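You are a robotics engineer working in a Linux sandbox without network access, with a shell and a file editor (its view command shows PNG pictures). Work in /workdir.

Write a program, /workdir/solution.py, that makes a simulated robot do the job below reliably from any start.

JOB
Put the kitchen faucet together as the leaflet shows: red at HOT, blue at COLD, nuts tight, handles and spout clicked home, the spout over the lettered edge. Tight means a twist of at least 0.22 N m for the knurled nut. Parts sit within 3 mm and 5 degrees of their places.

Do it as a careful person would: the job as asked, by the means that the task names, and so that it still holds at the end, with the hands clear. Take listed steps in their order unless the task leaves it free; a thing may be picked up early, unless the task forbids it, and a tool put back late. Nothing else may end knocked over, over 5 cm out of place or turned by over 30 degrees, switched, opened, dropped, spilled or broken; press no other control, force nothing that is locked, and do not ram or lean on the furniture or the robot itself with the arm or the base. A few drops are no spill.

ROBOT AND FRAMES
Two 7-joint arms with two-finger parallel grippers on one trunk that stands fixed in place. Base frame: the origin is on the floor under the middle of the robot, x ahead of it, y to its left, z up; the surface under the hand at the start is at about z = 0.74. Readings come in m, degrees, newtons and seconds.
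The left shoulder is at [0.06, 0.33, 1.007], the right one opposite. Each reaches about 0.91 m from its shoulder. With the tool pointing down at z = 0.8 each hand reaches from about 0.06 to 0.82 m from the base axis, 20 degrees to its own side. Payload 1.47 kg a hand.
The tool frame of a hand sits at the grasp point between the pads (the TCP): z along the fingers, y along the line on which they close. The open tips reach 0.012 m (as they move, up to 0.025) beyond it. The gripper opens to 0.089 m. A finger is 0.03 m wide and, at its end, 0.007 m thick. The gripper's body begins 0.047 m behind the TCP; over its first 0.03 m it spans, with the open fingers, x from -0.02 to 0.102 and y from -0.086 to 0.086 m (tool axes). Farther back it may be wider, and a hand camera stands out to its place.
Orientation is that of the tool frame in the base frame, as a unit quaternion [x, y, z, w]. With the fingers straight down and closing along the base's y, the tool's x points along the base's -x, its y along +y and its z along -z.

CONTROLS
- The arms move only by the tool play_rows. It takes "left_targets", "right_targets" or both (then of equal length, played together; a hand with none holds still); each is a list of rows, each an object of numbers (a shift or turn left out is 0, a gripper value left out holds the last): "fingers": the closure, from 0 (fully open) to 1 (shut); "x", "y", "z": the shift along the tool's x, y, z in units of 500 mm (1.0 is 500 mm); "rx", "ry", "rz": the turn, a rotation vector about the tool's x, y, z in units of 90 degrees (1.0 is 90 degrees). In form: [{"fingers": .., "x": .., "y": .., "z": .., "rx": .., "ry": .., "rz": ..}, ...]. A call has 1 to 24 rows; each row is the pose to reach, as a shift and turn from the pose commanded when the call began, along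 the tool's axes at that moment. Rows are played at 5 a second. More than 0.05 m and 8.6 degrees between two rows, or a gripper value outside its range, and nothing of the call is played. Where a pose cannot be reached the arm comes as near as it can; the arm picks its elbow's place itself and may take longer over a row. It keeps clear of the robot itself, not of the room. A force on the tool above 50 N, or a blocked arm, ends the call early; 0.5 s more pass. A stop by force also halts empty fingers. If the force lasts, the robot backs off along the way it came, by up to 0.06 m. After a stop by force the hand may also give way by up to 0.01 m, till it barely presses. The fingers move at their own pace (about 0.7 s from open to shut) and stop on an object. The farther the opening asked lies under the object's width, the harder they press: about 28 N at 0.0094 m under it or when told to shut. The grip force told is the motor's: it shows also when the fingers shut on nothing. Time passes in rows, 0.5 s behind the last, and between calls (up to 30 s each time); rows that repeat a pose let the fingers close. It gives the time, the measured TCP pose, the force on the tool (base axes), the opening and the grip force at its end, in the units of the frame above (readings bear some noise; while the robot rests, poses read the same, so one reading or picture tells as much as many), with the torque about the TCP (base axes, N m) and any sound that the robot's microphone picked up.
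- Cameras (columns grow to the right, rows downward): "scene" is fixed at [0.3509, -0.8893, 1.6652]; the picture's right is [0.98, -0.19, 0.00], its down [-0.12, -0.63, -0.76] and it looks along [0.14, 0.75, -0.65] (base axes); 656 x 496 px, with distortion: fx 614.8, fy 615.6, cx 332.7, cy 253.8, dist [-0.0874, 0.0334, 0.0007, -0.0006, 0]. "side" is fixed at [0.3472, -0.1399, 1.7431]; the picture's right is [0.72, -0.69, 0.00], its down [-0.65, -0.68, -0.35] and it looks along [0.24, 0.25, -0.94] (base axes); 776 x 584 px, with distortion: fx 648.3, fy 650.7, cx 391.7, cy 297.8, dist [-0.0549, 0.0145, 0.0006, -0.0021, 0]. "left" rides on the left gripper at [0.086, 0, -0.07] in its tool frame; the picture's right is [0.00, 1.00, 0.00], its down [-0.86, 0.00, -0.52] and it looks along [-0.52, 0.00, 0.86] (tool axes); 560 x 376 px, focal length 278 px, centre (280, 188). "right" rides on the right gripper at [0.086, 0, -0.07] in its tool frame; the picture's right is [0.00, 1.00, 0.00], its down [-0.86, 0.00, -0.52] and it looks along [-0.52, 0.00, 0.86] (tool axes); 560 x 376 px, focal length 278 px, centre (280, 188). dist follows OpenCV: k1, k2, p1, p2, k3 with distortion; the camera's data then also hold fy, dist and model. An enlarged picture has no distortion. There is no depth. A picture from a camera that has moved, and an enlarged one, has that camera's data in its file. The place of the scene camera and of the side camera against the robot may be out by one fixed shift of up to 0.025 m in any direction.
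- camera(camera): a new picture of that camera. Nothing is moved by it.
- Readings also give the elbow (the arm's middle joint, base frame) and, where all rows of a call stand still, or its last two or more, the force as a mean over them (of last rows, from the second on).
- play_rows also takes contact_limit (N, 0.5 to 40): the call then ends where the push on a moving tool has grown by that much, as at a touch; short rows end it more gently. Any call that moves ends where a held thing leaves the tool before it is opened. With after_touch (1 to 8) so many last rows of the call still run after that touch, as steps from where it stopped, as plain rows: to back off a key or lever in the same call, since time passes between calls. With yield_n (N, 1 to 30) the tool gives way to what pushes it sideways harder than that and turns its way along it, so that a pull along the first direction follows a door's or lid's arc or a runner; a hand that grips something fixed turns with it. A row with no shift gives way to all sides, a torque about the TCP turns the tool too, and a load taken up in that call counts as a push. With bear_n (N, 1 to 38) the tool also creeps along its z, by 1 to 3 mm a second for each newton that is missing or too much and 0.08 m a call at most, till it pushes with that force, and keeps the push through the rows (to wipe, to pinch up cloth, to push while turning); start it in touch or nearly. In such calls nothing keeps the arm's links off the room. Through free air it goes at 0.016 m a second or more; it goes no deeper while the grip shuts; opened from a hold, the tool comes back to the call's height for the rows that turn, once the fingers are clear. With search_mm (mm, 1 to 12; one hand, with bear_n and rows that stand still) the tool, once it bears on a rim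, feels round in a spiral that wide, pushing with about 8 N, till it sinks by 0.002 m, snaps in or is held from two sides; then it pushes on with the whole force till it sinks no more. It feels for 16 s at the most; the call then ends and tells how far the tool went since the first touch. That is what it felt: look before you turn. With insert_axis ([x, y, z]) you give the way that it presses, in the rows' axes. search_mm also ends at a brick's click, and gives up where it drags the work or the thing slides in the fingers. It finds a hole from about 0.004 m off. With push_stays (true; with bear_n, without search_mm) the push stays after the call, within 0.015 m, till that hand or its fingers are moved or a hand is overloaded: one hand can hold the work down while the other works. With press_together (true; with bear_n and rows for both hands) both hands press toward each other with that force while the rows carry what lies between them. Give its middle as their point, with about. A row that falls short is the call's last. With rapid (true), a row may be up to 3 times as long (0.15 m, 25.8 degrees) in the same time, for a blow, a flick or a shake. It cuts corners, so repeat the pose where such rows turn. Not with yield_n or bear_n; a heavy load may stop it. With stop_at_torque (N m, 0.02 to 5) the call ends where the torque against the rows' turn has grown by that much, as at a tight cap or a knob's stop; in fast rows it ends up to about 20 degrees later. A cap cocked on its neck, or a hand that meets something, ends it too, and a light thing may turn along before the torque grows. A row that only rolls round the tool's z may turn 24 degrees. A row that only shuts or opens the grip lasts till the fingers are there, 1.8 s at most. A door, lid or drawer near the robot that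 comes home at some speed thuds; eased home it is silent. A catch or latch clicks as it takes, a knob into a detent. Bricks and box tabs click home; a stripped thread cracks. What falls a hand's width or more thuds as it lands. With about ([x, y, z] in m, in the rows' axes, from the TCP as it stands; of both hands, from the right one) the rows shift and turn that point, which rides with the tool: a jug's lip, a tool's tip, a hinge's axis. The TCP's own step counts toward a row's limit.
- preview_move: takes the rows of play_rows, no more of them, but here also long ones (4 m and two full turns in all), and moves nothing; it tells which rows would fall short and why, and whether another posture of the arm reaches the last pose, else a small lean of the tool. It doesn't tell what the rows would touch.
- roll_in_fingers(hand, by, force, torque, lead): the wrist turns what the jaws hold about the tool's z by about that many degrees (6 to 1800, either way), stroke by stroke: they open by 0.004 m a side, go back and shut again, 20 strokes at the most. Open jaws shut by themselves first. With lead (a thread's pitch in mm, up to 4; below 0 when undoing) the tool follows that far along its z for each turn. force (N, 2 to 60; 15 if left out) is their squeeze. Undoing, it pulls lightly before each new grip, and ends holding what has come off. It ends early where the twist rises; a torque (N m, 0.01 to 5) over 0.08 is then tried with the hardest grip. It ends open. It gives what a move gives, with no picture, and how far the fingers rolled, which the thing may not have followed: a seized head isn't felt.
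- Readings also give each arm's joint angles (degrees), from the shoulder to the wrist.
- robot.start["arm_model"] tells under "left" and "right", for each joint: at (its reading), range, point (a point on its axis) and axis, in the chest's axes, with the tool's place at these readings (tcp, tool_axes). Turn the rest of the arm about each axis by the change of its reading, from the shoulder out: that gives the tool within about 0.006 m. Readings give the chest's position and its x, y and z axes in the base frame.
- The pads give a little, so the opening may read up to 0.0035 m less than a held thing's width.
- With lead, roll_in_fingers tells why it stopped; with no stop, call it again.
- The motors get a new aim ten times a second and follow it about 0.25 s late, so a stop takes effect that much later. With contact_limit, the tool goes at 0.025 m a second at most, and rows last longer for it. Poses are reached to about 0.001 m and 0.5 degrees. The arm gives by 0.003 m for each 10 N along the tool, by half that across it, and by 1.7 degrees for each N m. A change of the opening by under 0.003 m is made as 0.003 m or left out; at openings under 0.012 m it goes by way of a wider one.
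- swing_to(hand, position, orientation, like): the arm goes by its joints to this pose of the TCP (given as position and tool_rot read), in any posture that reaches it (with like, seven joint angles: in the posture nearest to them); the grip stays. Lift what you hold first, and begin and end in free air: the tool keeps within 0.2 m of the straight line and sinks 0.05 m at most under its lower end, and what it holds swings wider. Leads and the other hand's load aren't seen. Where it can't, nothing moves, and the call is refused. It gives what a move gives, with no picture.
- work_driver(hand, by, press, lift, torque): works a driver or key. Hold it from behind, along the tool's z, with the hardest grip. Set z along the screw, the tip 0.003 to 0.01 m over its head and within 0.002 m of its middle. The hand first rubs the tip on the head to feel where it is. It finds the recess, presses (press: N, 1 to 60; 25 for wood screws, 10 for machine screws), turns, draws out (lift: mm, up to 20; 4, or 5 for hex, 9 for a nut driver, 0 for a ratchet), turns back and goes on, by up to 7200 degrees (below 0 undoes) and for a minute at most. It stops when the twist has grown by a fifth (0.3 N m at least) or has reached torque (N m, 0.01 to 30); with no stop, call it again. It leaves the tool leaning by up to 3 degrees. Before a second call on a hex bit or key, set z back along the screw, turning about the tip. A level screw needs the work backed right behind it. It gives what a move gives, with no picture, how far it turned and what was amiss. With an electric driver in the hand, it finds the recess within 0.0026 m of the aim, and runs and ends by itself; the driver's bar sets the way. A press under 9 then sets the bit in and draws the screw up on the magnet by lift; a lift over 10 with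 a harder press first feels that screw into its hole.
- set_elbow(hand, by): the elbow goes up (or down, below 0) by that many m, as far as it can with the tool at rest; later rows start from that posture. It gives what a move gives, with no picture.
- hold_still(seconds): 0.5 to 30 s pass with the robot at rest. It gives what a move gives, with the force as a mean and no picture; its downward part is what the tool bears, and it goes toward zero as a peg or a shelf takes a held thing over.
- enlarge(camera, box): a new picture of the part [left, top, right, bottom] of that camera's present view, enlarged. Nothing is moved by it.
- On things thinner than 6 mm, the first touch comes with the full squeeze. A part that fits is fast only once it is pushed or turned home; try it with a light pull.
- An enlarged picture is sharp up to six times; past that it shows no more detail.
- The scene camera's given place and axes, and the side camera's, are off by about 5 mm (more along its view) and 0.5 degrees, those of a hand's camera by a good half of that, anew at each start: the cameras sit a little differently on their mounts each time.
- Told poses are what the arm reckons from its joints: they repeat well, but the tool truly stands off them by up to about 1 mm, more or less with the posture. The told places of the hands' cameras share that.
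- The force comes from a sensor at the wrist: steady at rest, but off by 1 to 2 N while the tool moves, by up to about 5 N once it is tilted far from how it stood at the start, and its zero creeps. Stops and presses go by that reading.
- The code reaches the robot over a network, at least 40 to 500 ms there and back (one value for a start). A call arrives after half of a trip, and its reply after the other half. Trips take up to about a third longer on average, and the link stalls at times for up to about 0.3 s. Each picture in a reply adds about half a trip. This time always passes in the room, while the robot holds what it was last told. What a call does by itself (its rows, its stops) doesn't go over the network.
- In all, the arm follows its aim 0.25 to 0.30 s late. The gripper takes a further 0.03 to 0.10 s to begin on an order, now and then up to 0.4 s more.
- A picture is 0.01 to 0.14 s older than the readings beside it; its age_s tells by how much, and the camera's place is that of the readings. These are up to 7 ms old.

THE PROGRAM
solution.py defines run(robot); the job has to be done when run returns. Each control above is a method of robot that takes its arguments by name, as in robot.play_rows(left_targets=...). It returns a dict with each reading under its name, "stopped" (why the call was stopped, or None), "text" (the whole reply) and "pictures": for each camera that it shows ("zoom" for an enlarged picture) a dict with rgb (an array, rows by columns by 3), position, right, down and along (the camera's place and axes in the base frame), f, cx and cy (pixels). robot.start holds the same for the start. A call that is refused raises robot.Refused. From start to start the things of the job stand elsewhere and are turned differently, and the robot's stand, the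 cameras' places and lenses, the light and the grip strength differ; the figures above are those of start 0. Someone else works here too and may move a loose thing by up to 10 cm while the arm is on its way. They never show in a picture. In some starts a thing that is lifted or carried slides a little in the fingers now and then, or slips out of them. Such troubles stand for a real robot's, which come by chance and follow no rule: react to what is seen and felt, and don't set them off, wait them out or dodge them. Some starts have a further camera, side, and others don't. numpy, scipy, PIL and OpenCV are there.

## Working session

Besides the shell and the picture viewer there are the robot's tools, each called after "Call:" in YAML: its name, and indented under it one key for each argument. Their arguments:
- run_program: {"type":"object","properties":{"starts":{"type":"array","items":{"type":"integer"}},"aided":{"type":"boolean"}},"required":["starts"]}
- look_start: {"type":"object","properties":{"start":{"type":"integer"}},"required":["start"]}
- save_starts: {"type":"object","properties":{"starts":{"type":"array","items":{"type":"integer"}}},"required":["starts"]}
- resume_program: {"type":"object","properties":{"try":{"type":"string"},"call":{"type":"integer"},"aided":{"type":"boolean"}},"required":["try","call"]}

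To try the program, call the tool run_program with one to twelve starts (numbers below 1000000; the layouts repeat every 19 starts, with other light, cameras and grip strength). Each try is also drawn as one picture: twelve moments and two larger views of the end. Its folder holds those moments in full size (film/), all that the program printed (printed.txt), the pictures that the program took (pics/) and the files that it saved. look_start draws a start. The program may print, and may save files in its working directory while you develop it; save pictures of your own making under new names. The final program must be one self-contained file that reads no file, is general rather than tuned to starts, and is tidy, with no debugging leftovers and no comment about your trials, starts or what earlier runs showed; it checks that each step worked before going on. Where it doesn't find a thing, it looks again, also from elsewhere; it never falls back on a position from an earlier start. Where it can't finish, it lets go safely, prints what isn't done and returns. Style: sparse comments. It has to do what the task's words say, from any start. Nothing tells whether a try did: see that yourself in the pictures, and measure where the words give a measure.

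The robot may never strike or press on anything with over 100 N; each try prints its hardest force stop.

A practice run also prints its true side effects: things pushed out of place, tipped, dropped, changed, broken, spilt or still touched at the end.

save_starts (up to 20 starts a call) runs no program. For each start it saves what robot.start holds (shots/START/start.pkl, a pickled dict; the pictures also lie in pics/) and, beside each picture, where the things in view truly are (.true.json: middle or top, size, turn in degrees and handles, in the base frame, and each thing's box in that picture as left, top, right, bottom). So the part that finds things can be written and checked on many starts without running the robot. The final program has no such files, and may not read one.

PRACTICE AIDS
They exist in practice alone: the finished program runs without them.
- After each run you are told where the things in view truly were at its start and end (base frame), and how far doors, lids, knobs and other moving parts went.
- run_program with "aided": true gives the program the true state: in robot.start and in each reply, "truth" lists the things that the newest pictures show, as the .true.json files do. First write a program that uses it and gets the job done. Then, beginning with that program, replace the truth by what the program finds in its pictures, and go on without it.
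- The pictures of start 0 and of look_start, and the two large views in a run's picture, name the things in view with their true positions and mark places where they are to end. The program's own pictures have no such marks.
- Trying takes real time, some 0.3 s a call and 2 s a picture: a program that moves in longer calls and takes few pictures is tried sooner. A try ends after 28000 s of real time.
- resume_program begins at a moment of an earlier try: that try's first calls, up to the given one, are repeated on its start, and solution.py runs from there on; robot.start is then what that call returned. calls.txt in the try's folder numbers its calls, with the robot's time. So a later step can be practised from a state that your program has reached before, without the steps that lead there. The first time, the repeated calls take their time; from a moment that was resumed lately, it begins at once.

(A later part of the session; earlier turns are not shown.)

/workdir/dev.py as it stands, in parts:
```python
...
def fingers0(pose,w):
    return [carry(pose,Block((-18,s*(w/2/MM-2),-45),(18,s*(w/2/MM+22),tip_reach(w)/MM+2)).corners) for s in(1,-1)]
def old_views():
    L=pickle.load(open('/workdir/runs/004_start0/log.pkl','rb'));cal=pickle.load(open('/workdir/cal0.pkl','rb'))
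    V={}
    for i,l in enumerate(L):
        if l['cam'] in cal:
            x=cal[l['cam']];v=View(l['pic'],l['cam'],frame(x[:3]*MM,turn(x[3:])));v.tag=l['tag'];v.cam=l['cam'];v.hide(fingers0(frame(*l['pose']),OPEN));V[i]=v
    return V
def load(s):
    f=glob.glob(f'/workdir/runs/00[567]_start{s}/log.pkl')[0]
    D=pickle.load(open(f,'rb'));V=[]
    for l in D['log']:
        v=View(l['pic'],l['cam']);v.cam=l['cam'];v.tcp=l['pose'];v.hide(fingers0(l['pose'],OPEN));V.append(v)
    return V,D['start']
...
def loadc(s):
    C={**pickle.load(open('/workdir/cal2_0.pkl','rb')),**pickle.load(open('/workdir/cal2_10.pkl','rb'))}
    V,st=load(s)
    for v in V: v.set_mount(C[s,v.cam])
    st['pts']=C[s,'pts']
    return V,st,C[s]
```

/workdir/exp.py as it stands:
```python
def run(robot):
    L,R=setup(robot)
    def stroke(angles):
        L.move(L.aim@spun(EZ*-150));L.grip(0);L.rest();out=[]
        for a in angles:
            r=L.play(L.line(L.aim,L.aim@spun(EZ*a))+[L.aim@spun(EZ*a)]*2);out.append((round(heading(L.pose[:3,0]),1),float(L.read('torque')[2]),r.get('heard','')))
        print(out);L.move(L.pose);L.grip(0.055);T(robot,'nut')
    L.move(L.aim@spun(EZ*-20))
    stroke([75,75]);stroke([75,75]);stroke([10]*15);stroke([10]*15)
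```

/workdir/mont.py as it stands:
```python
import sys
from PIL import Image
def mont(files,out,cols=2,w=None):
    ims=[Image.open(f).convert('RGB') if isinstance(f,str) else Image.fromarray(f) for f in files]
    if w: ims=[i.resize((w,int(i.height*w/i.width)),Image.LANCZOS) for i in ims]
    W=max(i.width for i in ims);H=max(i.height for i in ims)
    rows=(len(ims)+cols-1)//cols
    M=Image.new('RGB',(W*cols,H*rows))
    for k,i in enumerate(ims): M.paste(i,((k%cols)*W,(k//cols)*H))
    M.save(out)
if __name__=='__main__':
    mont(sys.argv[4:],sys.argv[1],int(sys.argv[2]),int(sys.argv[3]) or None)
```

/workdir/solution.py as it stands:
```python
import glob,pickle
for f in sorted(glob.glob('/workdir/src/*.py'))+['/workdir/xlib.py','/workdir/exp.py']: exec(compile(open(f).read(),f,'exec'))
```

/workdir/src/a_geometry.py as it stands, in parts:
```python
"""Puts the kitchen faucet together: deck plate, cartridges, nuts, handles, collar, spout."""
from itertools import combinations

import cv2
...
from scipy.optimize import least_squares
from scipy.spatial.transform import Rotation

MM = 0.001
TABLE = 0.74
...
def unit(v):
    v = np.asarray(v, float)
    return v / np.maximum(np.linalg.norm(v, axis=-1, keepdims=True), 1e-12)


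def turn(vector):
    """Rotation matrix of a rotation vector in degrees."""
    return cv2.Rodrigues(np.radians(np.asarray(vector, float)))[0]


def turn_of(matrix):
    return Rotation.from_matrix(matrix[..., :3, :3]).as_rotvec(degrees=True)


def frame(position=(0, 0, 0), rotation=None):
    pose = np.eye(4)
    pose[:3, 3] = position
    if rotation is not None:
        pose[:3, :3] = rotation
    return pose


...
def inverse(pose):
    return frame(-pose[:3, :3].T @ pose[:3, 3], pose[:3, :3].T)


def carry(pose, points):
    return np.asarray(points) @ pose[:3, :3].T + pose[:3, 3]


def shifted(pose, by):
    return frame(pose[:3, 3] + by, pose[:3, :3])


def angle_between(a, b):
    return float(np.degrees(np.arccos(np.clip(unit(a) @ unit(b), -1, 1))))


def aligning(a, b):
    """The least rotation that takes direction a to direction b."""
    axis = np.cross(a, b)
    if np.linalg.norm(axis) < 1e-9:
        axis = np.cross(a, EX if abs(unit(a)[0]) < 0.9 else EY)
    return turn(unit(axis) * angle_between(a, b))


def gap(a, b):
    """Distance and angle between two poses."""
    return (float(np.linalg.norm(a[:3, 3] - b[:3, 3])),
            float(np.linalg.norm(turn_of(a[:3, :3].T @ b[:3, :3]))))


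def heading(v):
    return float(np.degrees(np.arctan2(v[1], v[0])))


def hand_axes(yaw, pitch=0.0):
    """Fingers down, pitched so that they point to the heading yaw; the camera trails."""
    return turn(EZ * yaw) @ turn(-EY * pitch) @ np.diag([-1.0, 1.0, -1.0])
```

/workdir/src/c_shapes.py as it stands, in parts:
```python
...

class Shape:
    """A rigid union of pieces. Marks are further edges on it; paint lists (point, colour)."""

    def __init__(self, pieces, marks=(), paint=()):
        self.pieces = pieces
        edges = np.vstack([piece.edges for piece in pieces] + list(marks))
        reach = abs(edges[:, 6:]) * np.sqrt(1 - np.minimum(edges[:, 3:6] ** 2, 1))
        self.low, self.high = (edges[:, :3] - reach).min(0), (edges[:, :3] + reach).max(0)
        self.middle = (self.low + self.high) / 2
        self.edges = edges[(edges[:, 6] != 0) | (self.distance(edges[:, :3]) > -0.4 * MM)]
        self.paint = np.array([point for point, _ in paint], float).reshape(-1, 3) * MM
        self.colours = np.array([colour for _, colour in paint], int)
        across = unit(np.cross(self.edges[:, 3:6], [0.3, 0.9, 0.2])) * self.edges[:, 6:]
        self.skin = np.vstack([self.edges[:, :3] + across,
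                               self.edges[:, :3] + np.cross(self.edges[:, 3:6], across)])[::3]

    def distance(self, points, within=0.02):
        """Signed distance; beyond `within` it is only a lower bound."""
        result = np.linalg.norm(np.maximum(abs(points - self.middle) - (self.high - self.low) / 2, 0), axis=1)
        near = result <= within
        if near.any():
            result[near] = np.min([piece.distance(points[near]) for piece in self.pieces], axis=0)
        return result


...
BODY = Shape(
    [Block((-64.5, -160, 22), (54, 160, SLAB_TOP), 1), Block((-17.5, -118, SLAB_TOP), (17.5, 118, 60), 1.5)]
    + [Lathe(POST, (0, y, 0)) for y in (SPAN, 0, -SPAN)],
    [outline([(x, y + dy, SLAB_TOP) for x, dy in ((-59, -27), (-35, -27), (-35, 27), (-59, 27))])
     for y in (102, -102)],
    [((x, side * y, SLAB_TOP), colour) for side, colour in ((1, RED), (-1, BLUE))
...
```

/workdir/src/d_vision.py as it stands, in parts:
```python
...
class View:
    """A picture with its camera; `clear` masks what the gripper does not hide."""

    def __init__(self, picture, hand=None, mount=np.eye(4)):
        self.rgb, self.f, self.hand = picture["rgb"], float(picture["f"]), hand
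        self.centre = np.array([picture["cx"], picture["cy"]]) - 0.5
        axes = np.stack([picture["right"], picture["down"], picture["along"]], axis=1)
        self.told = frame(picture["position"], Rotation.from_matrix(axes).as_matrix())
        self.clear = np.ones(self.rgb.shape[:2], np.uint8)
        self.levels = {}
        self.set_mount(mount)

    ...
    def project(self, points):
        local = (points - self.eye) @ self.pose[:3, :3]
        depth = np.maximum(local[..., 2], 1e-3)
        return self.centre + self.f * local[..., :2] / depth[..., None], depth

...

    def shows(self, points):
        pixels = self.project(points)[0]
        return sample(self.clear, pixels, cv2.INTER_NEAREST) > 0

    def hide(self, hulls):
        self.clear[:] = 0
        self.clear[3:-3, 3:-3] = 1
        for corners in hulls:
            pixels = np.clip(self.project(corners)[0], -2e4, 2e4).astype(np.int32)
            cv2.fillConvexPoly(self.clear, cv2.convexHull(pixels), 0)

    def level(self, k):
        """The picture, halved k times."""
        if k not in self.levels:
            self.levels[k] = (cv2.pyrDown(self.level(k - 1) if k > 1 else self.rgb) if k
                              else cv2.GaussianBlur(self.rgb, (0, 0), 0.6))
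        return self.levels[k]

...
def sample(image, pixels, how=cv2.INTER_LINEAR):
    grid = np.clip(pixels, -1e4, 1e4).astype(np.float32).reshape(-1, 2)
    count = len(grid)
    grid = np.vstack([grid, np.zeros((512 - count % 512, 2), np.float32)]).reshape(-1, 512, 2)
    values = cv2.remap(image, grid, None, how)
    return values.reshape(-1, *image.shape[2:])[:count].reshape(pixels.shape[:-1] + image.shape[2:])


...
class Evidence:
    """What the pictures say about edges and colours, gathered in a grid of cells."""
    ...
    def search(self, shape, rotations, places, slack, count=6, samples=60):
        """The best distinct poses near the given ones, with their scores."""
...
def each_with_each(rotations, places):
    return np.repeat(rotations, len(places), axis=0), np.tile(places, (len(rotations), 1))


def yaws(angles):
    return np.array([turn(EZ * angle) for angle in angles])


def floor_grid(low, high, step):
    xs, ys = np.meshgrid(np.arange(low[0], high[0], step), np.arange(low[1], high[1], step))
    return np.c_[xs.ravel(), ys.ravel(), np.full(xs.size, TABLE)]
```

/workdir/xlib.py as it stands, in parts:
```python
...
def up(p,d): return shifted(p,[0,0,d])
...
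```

```bash
cd /workdir; cat > src/b_arm.py <<'E'
# ---------------------------------------------------------------- arms

OPEN = 0.0887
SIDES = {"left": 1.0, "right": -1.0}
CAMERA = frame((0.086, 0, -0.07), np.array([[0, -0.857, -0.515], [1, 0, 0], [0, -0.515, 0.857]]))


def tip_reach(width):
    """How far the fingertips stand beyond the TCP at an opening."""
    link = 0.0355 - (OPEN - width) / 2
    return float(np.sqrt(0.055 ** 2 - link ** 2) - 0.030)


def chain(a, b, radius, count=4):
    return [(*point, radius) for point in np.linspace(a, b, count)]


@lru_cache(maxsize=None)
def gripper_balls(millimetres):
    """Balls (x, y, z, radius) that fill the gripper at an opening, in the tool's frame."""
    half, tip = millimetres / 2, tip_reach(millimetres * MM) / MM
    elbow = (0, 44 + 0.72 * half, -40 - 0.014 * half ** 2)
    side = [(x, half + 3.2, tip - z, 3.2) for x in np.linspace(-12.3, 12.3, 6) for z in (3.2, 8, 13, 18, 24, 30, 36)]
    side += [(x, half + y, tip - 0.5, 0.5) for x in (-15, 15) for y in (0.5, 6)]
    side += [(x, half + 9.5, tip - z, 4) for x in (-5, 0, 5) for z in range(12, 40, 5)]
    side += chain((0, half + 11, tip - 44), elbow, 11) + chain(elbow, (0, 40, -95), 11)[1:]
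    side += chain((0, half + 7, tip - 48), (0, 14, -54), 7)
    side += [(x, y, z, 16) for x in (-6, 16) for y in (11, 34) for z in (-64, -88)] + [(3, 18, -125, 35)]
    middle = [(-42, 0, -100, 24), (91, 0, -81, 24), (0, 0, -165, 40), (0, 0, -205, 42)]
    middle += chain((38, 0, -120), (80, 0, -90), 11)
    return np.vstack([side, np.array(side) * (1, -1, 1, 1), middle]) * MM


def hand_balls(pose, width):
    balls = gripper_balls(round(min(width, OPEN) / MM))
    return np.c_[carry(pose, balls[:, :3]), balls[:, 3]]


class Arm:
    """One arm: its kinematics, its readings and its moves."""

    def __init__(self, robot, readings, name):
        self.robot, self.readings, self.name, self.side = robot, readings, name, SIDES[name]
        model = readings["arm_model"][name]
        chest = frame(readings["chest position"], np.array(readings["chest axes"]).T)
        self.points = carry(chest, model["point"])
        self.axes = unit(model["axis"]) @ chest[:3, :3].T
        self.zero = np.array(model["at"])
        self.limits = np.array(model["range"])
        self.home = chest @ frame(model["tcp"], np.array(model["tool_axes"]).T)
        self.shoulder = self.points[0]
        self.aim = self.pose
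        self.mount = np.eye(4)
        self.sounds = []

    def read(self, what):
        return np.array(self.readings[f"{self.name}_{what}"], float)

    @property
    def pose(self):
        return frame(self.read("position"), Rotation.from_quat(self.read("tool_rot")).as_matrix())

    @property
    def width(self):
        return max(float(self.read("width")), 0.0)

    def forward(self, joints):
        pose, points, axes = np.eye(4), [], []
        for point, axis, angle in zip(self.points, self.axes, joints - self.zero):
            points.append(carry(pose, point))
            axes.append(pose[:3, :3] @ axis)
            rotation = turn(axis * angle)
            pose = pose @ frame(point - rotation @ point, rotation)
        return pose @ self.home, np.array(points), np.array(axes)

    def link_balls(self, joints):
        points = self.forward(joints)[1]
        return np.array(chain(points[3], points[4], 0.055, 6) + chain(points[4], points[6], 0.048, 3)[1:])

    def balls(self):
        return np.vstack([hand_balls(self.pose, self.width), self.link_balls(self.read("joint angles"))])

    def solve(self, pose, margin=0.0):
        """Joint angles with the elbow up for a pose, or None; margin is spare reach."""
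        wrist = pose[:3, 3] - 0.247 * pose[:3, 2] - self.shoulder
        if not 0.2 < np.linalg.norm(wrist) < 0.725 - margin:
            return None
        joints = np.array([-self.side * heading(wrist), 25, 0, 80, 0, 70, 0], float)
        moving = [0, 1, 3, 4, 5, 6]
        now, _, axes = self.forward(joints)
        joints[6] = turn_of(pose[:3, :3] @ (aligning(now[:3, 2], pose[:3, 2]) @ now[:3, :3]).T) \
            @ pose[:3, 2] * np.sign(axes[6] @ now[:3, 2])
        for _ in range(40):
            now, points, axes = self.forward(joints)
            error = np.r_[pose[:3, 3] - now[:3, 3],
                          0.3 * cv2.Rodrigues(pose[:3, :3] @ now[:3, :3].T)[0].ravel()]
            if np.linalg.norm(error) < 0.05 * MM:
                joints[[4, 6]] = (joints[[4, 6]] + 180) % 360 - 180
                inside = np.all((joints > self.limits[:, 0] + 1 + 400 * margin)
                                & (joints < self.limits[:, 1] - 1 - 400 * margin))
                spare = 0.647 - np.linalg.norm(points[4] - self.shoulder)
                return joints if inside and spare > margin else None
            jacobian = np.hstack([np.cross(axes, now[:3, 3] - points), 0.3 * axes])[moving].T
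            step = np.degrees(np.linalg.solve(jacobian.T @ jacobian + 2e-5 * np.eye(6),
                                              jacobian.T @ error))
            joints[moving] += step * min(1.0, 20 / np.abs(step).max())
            joints[3] = max(joints[3], 27)
        return None

    def within_reach(self, pose):
        """The pose, drawn toward the shoulder as far as it takes to reach it."""
        for _ in range(25):
            if self.solve(pose, 0.005) is not None:
                break
            pose = shifted(pose, unit((self.shoulder - pose[:3, 3]) * (1, 1, 0)) * 0.01)
        return pose

    def sweep(self, start, goal, step):
        """Joint angles on the way between two postures, a step or its like in angle apart."""
        poses = [self.forward(joints)[0] for joints in np.linspace(start, goal, 7)]
        length, angle = np.max([gap(a, b) for a, b in zip(poses, poses[1:])], axis=0) * 6
        return np.linspace(start, goal, int(max(length / step, angle / min(7.3, 400 * step))) + 2)[1:]

    def call(self, control, **arguments):
        reply = getattr(self.robot, control)(**arguments)
        self.readings.update(reply)
        if reply.get("heard"):
            self.sounds.append(str(reply["heard"]))
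        return reply

    def play(self, poses, width=None, **options):
        rows = []
        for pose in poses:
            step = inverse(self.aim) @ pose
            values = np.r_[step[:3, 3] / 0.5, turn_of(step) / 90]
            rows.append(dict(zip(("x", "y", "z", "rx", "ry", "rz"), map(float, values))))
            if width is not None:
                rows[-1]["fingers"] = float(np.clip(1 - width / OPEN, 0, 1))
        reply = self.call("play_rows", **{self.name + "_targets": rows}, **options)
        self.aim = self.pose if reply["stopped"] or "bear_n" in options else poses[-1]
        return reply["stopped"]

    def follow(self, poses, width=None, **options):
        for first in range(0, len(poses), 21):
            stopped = self.play(poses[first:first + 21], width, **options)
            if stopped:
                return stopped
        return None

    def move(self, goal, step=0.02, **options):
        """A straight move; returns why it was stopped, if it was."""
        return self.follow(straight(self.aim, goal, step), **options)

    def swing(self, goal):
        """Goes by the joints, which restores the posture with the elbow up."""
        quaternion = Rotation.from_matrix(goal[:3, :3]).as_quat()
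        self.call("swing_to", hand=self.name, position=goal[:3, 3].tolist(),
                  orientation=quaternion.tolist(), like=self.solve(goal).tolist())
        self.settle()

    def settle(self):
        """Comes to rest, so that later moves count from where the hand truly is."""
        self.call("hold_still", seconds=0.5)
        self.aim = self.pose

    def grip(self, width):
        self.play([self.aim], width)


E
python - <<'E'
s=open('/workdir/src/a_geometry.py').read()
s=s.replace("from itertools import combinations\n","from functools import lru_cache\nfrom itertools import combinations, product\n")
s=s.replace('''def heading(v):''','''def straight(start, goal, step):
    """Poses on the straight way, the start left out."""
    length, angle = gap(start, goal)
    swing = turn_of(goal[:3, :3] @ start[:3, :3].T)
    return [frame(start[:3, 3] + share * (goal[:3, 3] - start[:3, 3]), turn(swing * share) @ start[:3, :3])
            for share in np.linspace(0, 1, int(max(length / step, angle / 5)) + 2)[1:]]


def heading(v):''')
s=s.replace('''def angle_between''','''def backed(pose, by):
    return shifted(pose, -by * pose[:3, 2])


def angle_between''')
open('/workdir/src/a_geometry.py','w').write(s)
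s=open('/workdir/src/d_vision.py').read()
a=s.index('    def shows(self');b=s.index('    def level(self')
s=s[:a]+'''    def shows(self, points):
        pixels, depth = self.project(points)
        return depth < sample(self.free, pixels, cv2.INTER_NEAREST)

    def hide(self, balls):
        pixels, depth = self.project(balls[:, :3])
        for k in np.argsort(-depth):
            if depth[k] > balls[k, 3] and abs(pixels[k]).max() < 1e4:
                radius = (balls[k, 3] + 1.5 * MM) * self.f / depth[k]
                cv2.circle(self.free, pixels[k].astype(int).tolist(), int(radius), float(depth[k]), -1)
        self.clear = (self.free > 1).astype(np.uint8)

'''+s[b:]
s=s.replace('''"""A picture with its camera; `clear` masks what the gripper does not hide."""''','''"""A picture with its camera; `free` is how far it sees before the robot is in the way."""''')
s=s.replace('''        self.clear = np.ones(self.rgb.shape[:2], np.uint8)
''','''        self.free = np.pad(np.full(np.array(self.rgb.shape[:2]) - 6, 9, np.float32), 3)
        self.clear = (self.free > 1).astype(np.uint8)
''')
open('/workdir/src/d_vision.py','w').write(s)
s=open('/workdir/src/c_shapes.py').read()
s=s.replace('''class Shape:
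''','''class Balls:
    """A heap of balls (x, y, z, radius), in metres."""

    def __init__(self, balls):
        self.balls = balls

    def distance(self, points, _=None):
        return (cdist(points, self.balls[:, :3]) - self.balls[:, 3]).min(1, initial=1.0)


class Shape:
''')
open('/workdir/src/c_shapes.py','w').write(s)
s=open('/workdir/src/a_geometry.py').read()
s=s.replace("from scipy.spatial.transform","from scipy.spatial.distance import cdist\nfrom scipy.spatial.transform")
open('/workdir/src/a_geometry.py','w').write(s)
s=open('/workdir/dev.py').read()
s=s.replace("v.hide(fingers0(frame(*l['pose']),OPEN))","v.hide(hand_balls(frame(*l['pose']),OPEN))").replace("v.hide(fingers0(l['pose'],OPEN))","v.hide(hand_balls(l['pose'],l['width']))")
open('/workdir/dev.py','w').write(s)
E
cat > survey_collect.py <<'E'
import glob,pickle
for f in sorted(glob.glob('/workdir/src/[a-d]*.py')): exec(open(f).read())
def mosaic(robot,h,k=2):
    tiles=[[robot.enlarge(camera=h,box=[i*280,j*188,i*280+280,j*188+188])['pictures']['zoom'] for i in(0,1)] for j in(0,1)]
    return {**tiles[0][0],'rgb':np.vstack([np.hstack([t['rgb'] for t in row]) for row in tiles])}
def run(robot):
    R=dict(robot.start); arms={n:Arm(robot,R,n) for n in SIDES}
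    sv=[]
    for n,a in arms.items():
        v=View(R['pictures'][n]);v.hide(a.balls());sv.append(v)
    lo,hi=np.array([0.35,-0.45,TABLE]),np.array([0.95,0.45,TABLE+0.1])
    E=Evidence(sv,lo,hi,0.008,False)
    B=E.search(BODY,*each_with_each(yaws(range(-45,46,6)),floor_grid(lo,hi,0.012)),(6,6,0,0,0,3),2,samples=120)[0][0]
    c=B[:3,3];print(B)
    log=[]
    def go(a,g):
        ps=[a.forward(j)[0] for j in a.sweep(a.solve(a.aim),a.solve(g),0.04)]
        r=a.follow(ps,0);a.settle();print(a.name,r,gap(a.pose,g),a.read('joint angles'),a.solve(g).round())
    for n in SIDES: a=arms[n];a.swing(frame([0.3,a.side*0.45,1.05],hand_axes(a.side*60)))
    for n in('right','left'):
        a=arms[n];s=a.side
        for dx,dy,h,yaw,pitch in[(-0.14,0.25,0.33,10,-3),(-0.22,0.06,0.35,0,-8),(-0.06,0.05,0.35,90,-12),(0.06,0.12,0.34,150,-22),(0.06,0.28,0.3,215,-18),(-0.08,0.34,0.32,280,0)]:
            A=hand_axes(s*yaw,pitch); g=a.within_reach(frame(c+[dx,s*dy,h]-A@CAMERA[:3,3],A))
            go(a,g)
            log.append(dict(cam=n,pic=mosaic(robot,n),pose=a.pose,width=a.width))
        go(a,frame([0.3,s*0.45,1.05],hand_axes(s*180)))
    pickle.dump(dict(log=log,start=robot.start),open('log.pkl','wb'))
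E
cp solution.py loader.py; cp survey_collect.py solution.py
```

```text
(no output)
```

Call:
run_program:
  starts: [14]
  aided: true

```text
start 14: the program crashed; ended at 8 s after 4 calls; force stops 0; side effects: none; picture: runs/022_start14/film.png
truly, at the start (base frame, m): deck plate middle [0.539, -0.138, 0.748], turned -84.0 degrees; hot cartridge middle [0.736, 0.114, 0.768], turned 84.0 degrees; cold cartridge middle [0.697, 0.01, 0.768], turned -30.0 degrees; spout collar middle [0.588, -0.357, 0.752], turned 128.0 degrees; knurled nut middle [0.494, 0.077, 0.75], turned -33.0 degrees; red capped handle middle [0.443, -0.288, 0.757], turned -107.0 degrees; knurled nut middle [0.453, -0.001, 0.75], turned 132.0 degrees; blue capped handle middle [0.488, -0.404, 0.757], turned 80.0 degrees; faucet spout middle [0.767, -0.351, 0.765], turned 178.0 degrees
truly, at the end (base frame, m): deck plate middle [0.539, -0.138, 0.748], turned -84.0 degrees; hot cartridge middle [0.736, 0.114, 0.768], turned 84.0 degrees; cold cartridge middle [0.697, 0.01, 0.768], turned -30.0 degrees; spout collar middle [0.588, -0.357, 0.752], turned 128.0 degrees; knurled nut middle [0.494, 0.077, 0.75], turned -33.0 degrees; red capped handle middle [0.443, -0.288, 0.757], turned -107.0 degrees; knurled nut middle [0.453, -0.001, 0.75], turned 132.0 degrees; blue capped handle middle [0.488, -0.404, 0.757], turned 80.0 degrees; faucet spout middle [0.767, -0.351, 0.765], turned 178.0 degrees
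[[ 0.99995816 -0.00914795  0.          0.64765278]
 [ 0.00914795  0.99995816  0.         -0.16856354]
 [ 0.          0.          1.          0.74      ]
 [ 0.          0.          0.          1.        ]]
Traceback (most recent call last):
  File "solution.py", line 24, in run
    go(a,g)
    ~~^^^^^
  File "solution.py", line 17, in go
    ps=[a.forward(j)[0] for j in a.sweep(a.solve(a.aim),a.solve(g),0.04)]
                                 ~~~~~~~^^^^^^^^^^^^^^^^^^^^^^^^^^^^^^^^
  File "<string>", line 120, in sweep
TypeError: unsupported operand type(s) for -: 'NoneType' and 'float'
```

```bash
cd /workdir; python - <<'E'
s=open('survey_collect.py').read()
s=s.replace("[(-0.14,0.25,0.33,10,-3),(-0.22,0.06,0.35,0,-8),(-0.06,0.05,0.35,90,-12),(0.06,0.12,0.34,150,-22),(0.06,0.28,0.3,215,-18),(-0.08,0.34,0.32,280,0)]","[(-0.14,0.22,0.33,18,-3),(-0.22,0.04,0.35,25,-8),(-0.06,0.05,0.35,105,-12),(0.06,0.12,0.34,165,-22),(0.06,0.28,0.3,220,-18),(-0.08,0.34,0.32,285,0)]")
s=s.replace("A=hand_axes(s*yaw,pitch); g=a.within_reach(frame(c+[dx,s*dy,h]-A@CAMERA[:3,3],A))","eye=c+[dx,s*dy,h];A=hand_axes(heading(eye-a.shoulder)+s*yaw,pitch); g=a.within_reach(frame(eye-A@CAMERA[:3,3],A))")
open('survey_collect.py','w').write(s)
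E
cp survey_collect.py solution.py; python - <<'E'
from dev import *
for s in range(19):
    V,st,B=loadc(s);c=B[:3,3];t=f'{s} '
    for n in SIDES:
        a=Arm(None,st,n);sd=a.side
        for dx,dy,h,yaw,pitch in[(-0.14,0.22,0.33,18,-3),(-0.22,0.04,0.35,25,-8),(-0.06,0.05,0.35,105,-12),(0.06,0.12,0.34,165,-22),(0.06,0.28,0.3,220,-18),(-0.08,0.34,0.32,285,0)]:
            eye=c+[dx,sd*dy,h];A=hand_axes(heading(eye-a.shoulder)+sd*yaw,pitch);g0=frame(eye-A@CAMERA[:3,3],A); g=a.within_reach(g0)
            j=a.solve(g);t+=' %d/%s'%(gap(g,g0)[0]*100+.5,'X' if j is None else int(j[6]))
    print(t)
E
```

```text
0  0/-165 0/-160 0/-90 0/-24 0/57 0/113 0/-165 0/-159 0/-89 0/-23 0/57 0/113
1  0/-165 0/-159 0/-89 0/-23 0/57 0/113 0/-165 0/-160 0/-89 0/-24 0/57 0/113
2  0/-164 0/-159 0/-88 0/-23 0/55 0/113 0/-164 0/-159 0/-87 0/-22 0/55 0/113
3  0/-164 0/-158 0/-86 0/-23 0/56 0/113 0/-165 0/-160 0/-91 0/-24 0/57 0/113
4  0/-165 0/-160 0/-90 0/-24 0/57 0/113 0/-165 0/-159 0/-89 0/-23 0/57 0/113
5  0/-165 0/-159 0/-89 0/-23 0/57 0/113 0/-165 0/-160 0/-89 0/-24 0/57 0/113
6  0/-165 0/-159 0/-88 0/-23 0/57 0/113 0/-165 0/-160 0/-90 0/-24 0/57 0/113
7  0/-165 0/-159 0/-88 0/-23 0/57 0/113 0/-165 0/-160 0/-90 0/-24 0/57 0/113
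8  0/-165 0/-159 0/-88 0/-23 0/57 0/113 0/-165 0/-160 0/-90 0/-24 0/57 0/113
9  0/-164 0/-158 0/-86 0/-23 0/56 0/113 0/-165 0/-160 0/-91 0/-24 0/57 0/113
10  0/-165 0/-160 0/-89 0/-23 0/55 0/112 0/-164 0/-158 0/-85 0/-22 0/54 0/113
11  0/-165 0/-159 0/-89 0/-23 0/57 0/113 0/-165 0/-160 0/-89 0/-24 0/57 0/113
12  0/-164 0/-158 0/-86 0/-23 0/56 0/113 0/-165 0/-160 0/-91 0/-24 0/57 0/113
13  0/-164 0/-159 0/-88 0/-23 0/55 0/113 0/-164 0/-159 0/-87 0/-22 0/55 0/113
14  0/-164 3/-158 1/-85 0/-22 0/56 0/113 0/-165 0/-161 0/-91 0/-24 0/57 0/113
15  0/-164 0/-158 0/-86 0/-23 0/56 0/113 0/-165 0/-160 0/-91 0/-24 0/57 0/113
16  0/-165 0/-159 0/-88 0/-23 0/57 0/113 0/-165 0/-160 0/-90 0/-24 0/57 0/113
17  0/-165 0/-160 0/-91 0/-24 0/57 0/113 0/-164 0/-158 0/-86 0/-22 0/56 0/113
18  0/-165 0/-160 0/-90 0/-24 0/57 0/113 0/-165 0/-159 0/-87 0/-23 0/57 0/113
```

```bash
cd /workdir; sed -i 's/;print(B)//; s/;print(a.name,r,gap(a.pose,g),a.read(.joint angles.),a.solve(g).round())/;gap(a.pose,g)[0]>0.004 and print(a.name,r,gap(a.pose,g))/' survey_collect.py; cp survey_collect.py solution.py; grep -n print solution.py
```

```text
18:        r=a.follow(ps,0);a.settle();gap(a.pose,g)[0]>0.004 and print(a.name,r,gap(a.pose,g))
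```

Call:
run_program:
  starts: [3,7,9,12,13,14]
  aided: true

```text
start 3: the program ran to its end; ended at 75 s after 80 calls; force stops 0; side effects: none; picture: runs/023_start3/film.png
truly, at the start (base frame, m): deck plate middle [0.544, -0.071, 0.748], turned -79.0 degrees; hot cartridge middle [0.727, -0.069, 0.768], turned -24.0 degrees; cold cartridge middle [0.752, 0.054, 0.768], turned -63.0 degrees; spout collar middle [0.436, -0.186, 0.752], turned 142.0 degrees; knurled nut middle [0.432, 0.127, 0.75], turned 142.0 degrees; red capped handle middle [0.483, -0.27, 0.757], turned 135.0 degrees; knurled nut middle [0.446, 0.021, 0.75], turned 15.0 degrees; blue capped handle middle [0.572, -0.364, 0.757], turned 14.0 degrees; faucet spout middle [0.683, -0.342, 0.766], turned -89.0 degrees
truly, at the end (base frame, m): deck plate middle [0.544, -0.071, 0.748], turned -79.0 degrees; hot cartridge middle [0.727, -0.069, 0.768], turned -24.0 degrees; cold cartridge middle [0.752, 0.054, 0.768], turned -63.0 degrees; spout collar middle [0.436, -0.186, 0.752], turned 142.0 degrees; knurled nut middle [0.432, 0.127, 0.75], turned 142.0 degrees; red capped handle middle [0.483, -0.27, 0.757], turned 135.0 degrees; knurled nut middle [0.446, 0.021, 0.75], turned 15.0 degrees; blue capped handle middle [0.572, -0.364, 0.757], turned 14.0 degrees; faucet spout middle [0.683, -0.342, 0.766], turned -89.0 degrees; folded blue t-shirt middle [0.611, -0.6, 0.769], turned -89.0 degrees; folded blue t-shirt middle [0.607, -0.598, 0.749], turned -91.0 degrees

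start 7: the program ran to its end; ended at 75 s after 80 calls; force stops 0; side effects: none; picture: runs/023_start7/film.png
truly, at the start (base frame, m): deck plate middle [0.52, -0.069, 0.748], turned -95.0 degrees; hot cartridge middle [0.576, 0.101, 0.768], turned 147.0 degrees; cold cartridge middle [0.739, -0.025, 0.768], turned 129.0 degrees; spout collar middle [0.452, -0.294, 0.752], turned 109.0 degrees; knurled nut middle [0.459, 0.162, 0.75], turned -49.0 degrees; red capped handle middle [0.431, -0.144, 0.757], turned -87.0 degrees; knurled nut middle [0.447, 0.01, 0.75], turned 178.0 degrees; blue capped handle middle [0.539, -0.304, 0.757], turned 169.0 degrees; faucet spout middle [0.618, -0.235, 0.782], turned -126.0 degrees
truly, at the end (base frame, m): deck plate middle [0.52, -0.069, 0.748], turned -95.0 degrees; hot cartridge middle [0.576, 0.101, 0.768], turned 147.0 degrees; cold cartridge middle [0.739, -0.025, 0.768], turned 129.0 degrees; spout collar middle [0.452, -0.294, 0.752], turned 109.0 degrees; knurled nut middle [0.459, 0.162, 0.75], turned -49.0 degrees; red capped handle middle [0.431, -0.144, 0.757], turned -87.0 degrees; knurled nut middle [0.447, 0.01, 0.75], turned 178.0 degrees; blue capped handle middle [0.539, -0.304, 0.757], turned 169.0 degrees; faucet spout middle [0.618, -0.235, 0.782], turned -126.0 degrees; folded blue t-shirt middle [0.611, -0.55, 0.769], turned -89.0 degrees; folded blue t-shirt middle [0.607, -0.548, 0.749], turned -91.0 degrees

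start 9: the program ran to its end; ended at 83 s after 80 calls; force stops 0; side effects: none; picture: runs/023_start9/film.png
truly, at the start (base frame, m): deck plate middle [0.529, -0.121, 0.748], turned -88.0 degrees; hot cartridge middle [0.734, -0.098, 0.768], turned -51.0 degrees; cold cartridge middle [0.74, 0.041, 0.768], turned 28.0 degrees; spout collar middle [0.422, -0.131, 0.752], turned -95.0 degrees; knurled nut middle [0.472, 0.075, 0.75], turned 38.0 degrees; red capped handle middle [0.44, -0.212, 0.757], turned -52.0 degrees; knurled nut middle [0.455, -0.053, 0.75], turned -169.0 degrees; blue capped handle middle [0.521, -0.302, 0.757], turned 4.0 degrees; faucet spout middle [0.697, -0.248, 0.789], turned 143.0 degrees
truly, at the end (base frame, m): deck plate middle [0.529, -0.121, 0.748], turned -88.0 degrees; hot cartridge middle [0.734, -0.098, 0.768], turned -51.0 degrees; cold cartridge middle [0.74, 0.041, 0.768], turned 28.0 degrees; spout collar middle [0.422, -0.131, 0.752], turned -95.0 degrees; knurled nut middle [0.472, 0.075, 0.75], turned 38.0 degrees; red capped handle middle [0.44, -0.212, 0.757], turned -52.0 degrees; knurled nut middle [0.455, -0.053, 0.75], turned -169.0 degrees; blue capped handle middle [0.521, -0.302, 0.757], turned 4.0 degrees; faucet spout middle [0.697, -0.248, 0.789], turned 143.0 degrees; folded blue t-shirt middle [0.612, -0.6, 0.769], turned -89.0 degrees; folded blue t-shirt middle [0.607, -0.598, 0.749], turned -91.0 degrees

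start 12: the program ran to its end; ended at 78 s after 80 calls; force stops 0; side effects: none; picture: runs/023_start12/film.png
truly, at the start (base frame, m): deck plate middle [0.543, -0.152, 0.748], turned 92.0 degrees; hot cartridge middle [0.721, -0.089, 0.768], turned 133.0 degrees; cold cartridge middle [0.709, 0.147, 0.768], turned -147.0 degrees; spout collar middle [0.457, -0.099, 0.752], turned 112.0 degrees; knurled nut middle [0.512, 0.065, 0.75], turned 93.0 degrees; red capped handle middle [0.444, -0.274, 0.757], turned -27.0 degrees; knurled nut middle [0.433, 0.045, 0.75], turned 126.0 degrees; blue capped handle middle [0.478, -0.373, 0.757], turned -127.0 degrees; faucet spout middle [0.706, -0.279, 0.777], turned 152.0 degrees
truly, at the end (base frame, m): deck plate middle [0.543, -0.152, 0.748], turned 92.0 degrees; hot cartridge middle [0.721, -0.089, 0.768], turned 133.0 degrees; cold cartridge middle [0.709, 0.147, 0.768], turned -147.0 degrees; spout collar middle [0.457, -0.099, 0.752], turned 112.0 degrees; knurled nut middle [0.512, 0.065, 0.75], turned 93.0 degrees; red capped handle middle [0.444, -0.274, 0.757], turned -27.0 degrees; knurled nut middle [0.433, 0.045, 0.75], turned 126.0 degrees; blue capped handle middle [0.478, -0.373, 0.757], turned -127.0 degrees; faucet spout middle [0.706, -0.279, 0.777], turned 152.0 degrees; folded blue t-shirt middle [0.611, -0.6, 0.769], turned -89.0 degrees; folded blue t-shirt middle [0.607, -0.598, 0.749], turned -91.0 degrees

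start 13: the program ran to its end; ended at 120 s after 80 calls; force stops 0; side effects: none; picture: runs/023_start13/film.png
truly, at the start (base frame, m): deck plate middle [0.574, -0.003, 0.748], turned -94.0 degrees; hot cartridge middle [0.808, 0.29, 0.768], turned -33.0 degrees; cold cartridge middle [0.776, 0.219, 0.768], turned -70.0 degrees; spout collar middle [0.627, -0.212, 0.752], turned -23.0 degrees; knurled nut middle [0.585, 0.185, 0.75], turned 116.0 degrees; red capped handle middle [0.487, -0.127, 0.757], turned 179.0 degrees; knurled nut middle [0.479, 0.14, 0.75], turned 88.0 degrees; blue capped handle middle [0.522, -0.209, 0.757], turned 116.0 degrees; faucet spout middle [0.719, -0.121, 0.777], turned 129.0 degrees
truly, at the end (base frame, m): deck plate middle [0.574, -0.003, 0.748], turned -94.0 degrees; hot cartridge middle [0.808, 0.29, 0.768], turned -33.0 degrees; cold cartridge middle [0.776, 0.219, 0.768], turned -70.0 degrees; spout collar middle [0.627, -0.212, 0.752], turned -23.0 degrees; knurled nut middle [0.585, 0.185, 0.75], turned 116.0 degrees; red capped handle middle [0.487, -0.127, 0.757], turned 179.0 degrees; knurled nut middle [0.479, 0.14, 0.75], turned 88.0 degrees; blue capped handle middle [0.522, -0.209, 0.757], turned 116.0 degrees; faucet spout middle [0.719, -0.121, 0.777], turned 129.0 degrees; folded blue t-shirt middle [0.661, -0.45, 0.769], turned -89.0 degrees

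start 14: the program ran to its end; ended at 76 s after 80 calls; force stops 0; side effects: none; picture: runs/023_start14/film.png
truly, at the start (base frame, m): deck plate middle [0.539, -0.138, 0.748], turned -84.0 degrees; hot cartridge middle [0.736, 0.114, 0.768], turned 84.0 degrees; cold cartridge middle [0.697, 0.01, 0.768], turned -30.0 degrees; spout collar middle [0.588, -0.357, 0.752], turned 128.0 degrees; knurled nut middle [0.494, 0.077, 0.75], turned -33.0 degrees; red capped handle middle [0.443, -0.288, 0.757], turned -107.0 degrees; knurled nut middle [0.453, -0.001, 0.75], turned 132.0 degrees; blue capped handle middle [0.488, -0.404, 0.757], turned 80.0 degrees; faucet spout middle [0.767, -0.351, 0.765], turned 178.0 degrees
truly, at the end (base frame, m): deck plate middle [0.539, -0.138, 0.748], turned -84.0 degrees; hot cartridge middle [0.736, 0.114, 0.768], turned 84.0 degrees; cold cartridge middle [0.697, 0.01, 0.768], turned -30.0 degrees; spout collar middle [0.588, -0.357, 0.752], turned 128.0 degrees; knurled nut middle [0.494, 0.077, 0.75], turned -33.0 degrees; red capped handle middle [0.443, -0.288, 0.757], turned -107.0 degrees; knurled nut middle [0.453, -0.001, 0.75], turned 132.0 degrees; blue capped handle middle [0.488, -0.404, 0.757], turned 80.0 degrees; faucet spout middle [0.767, -0.351, 0.765], turned 178.0 degrees
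```

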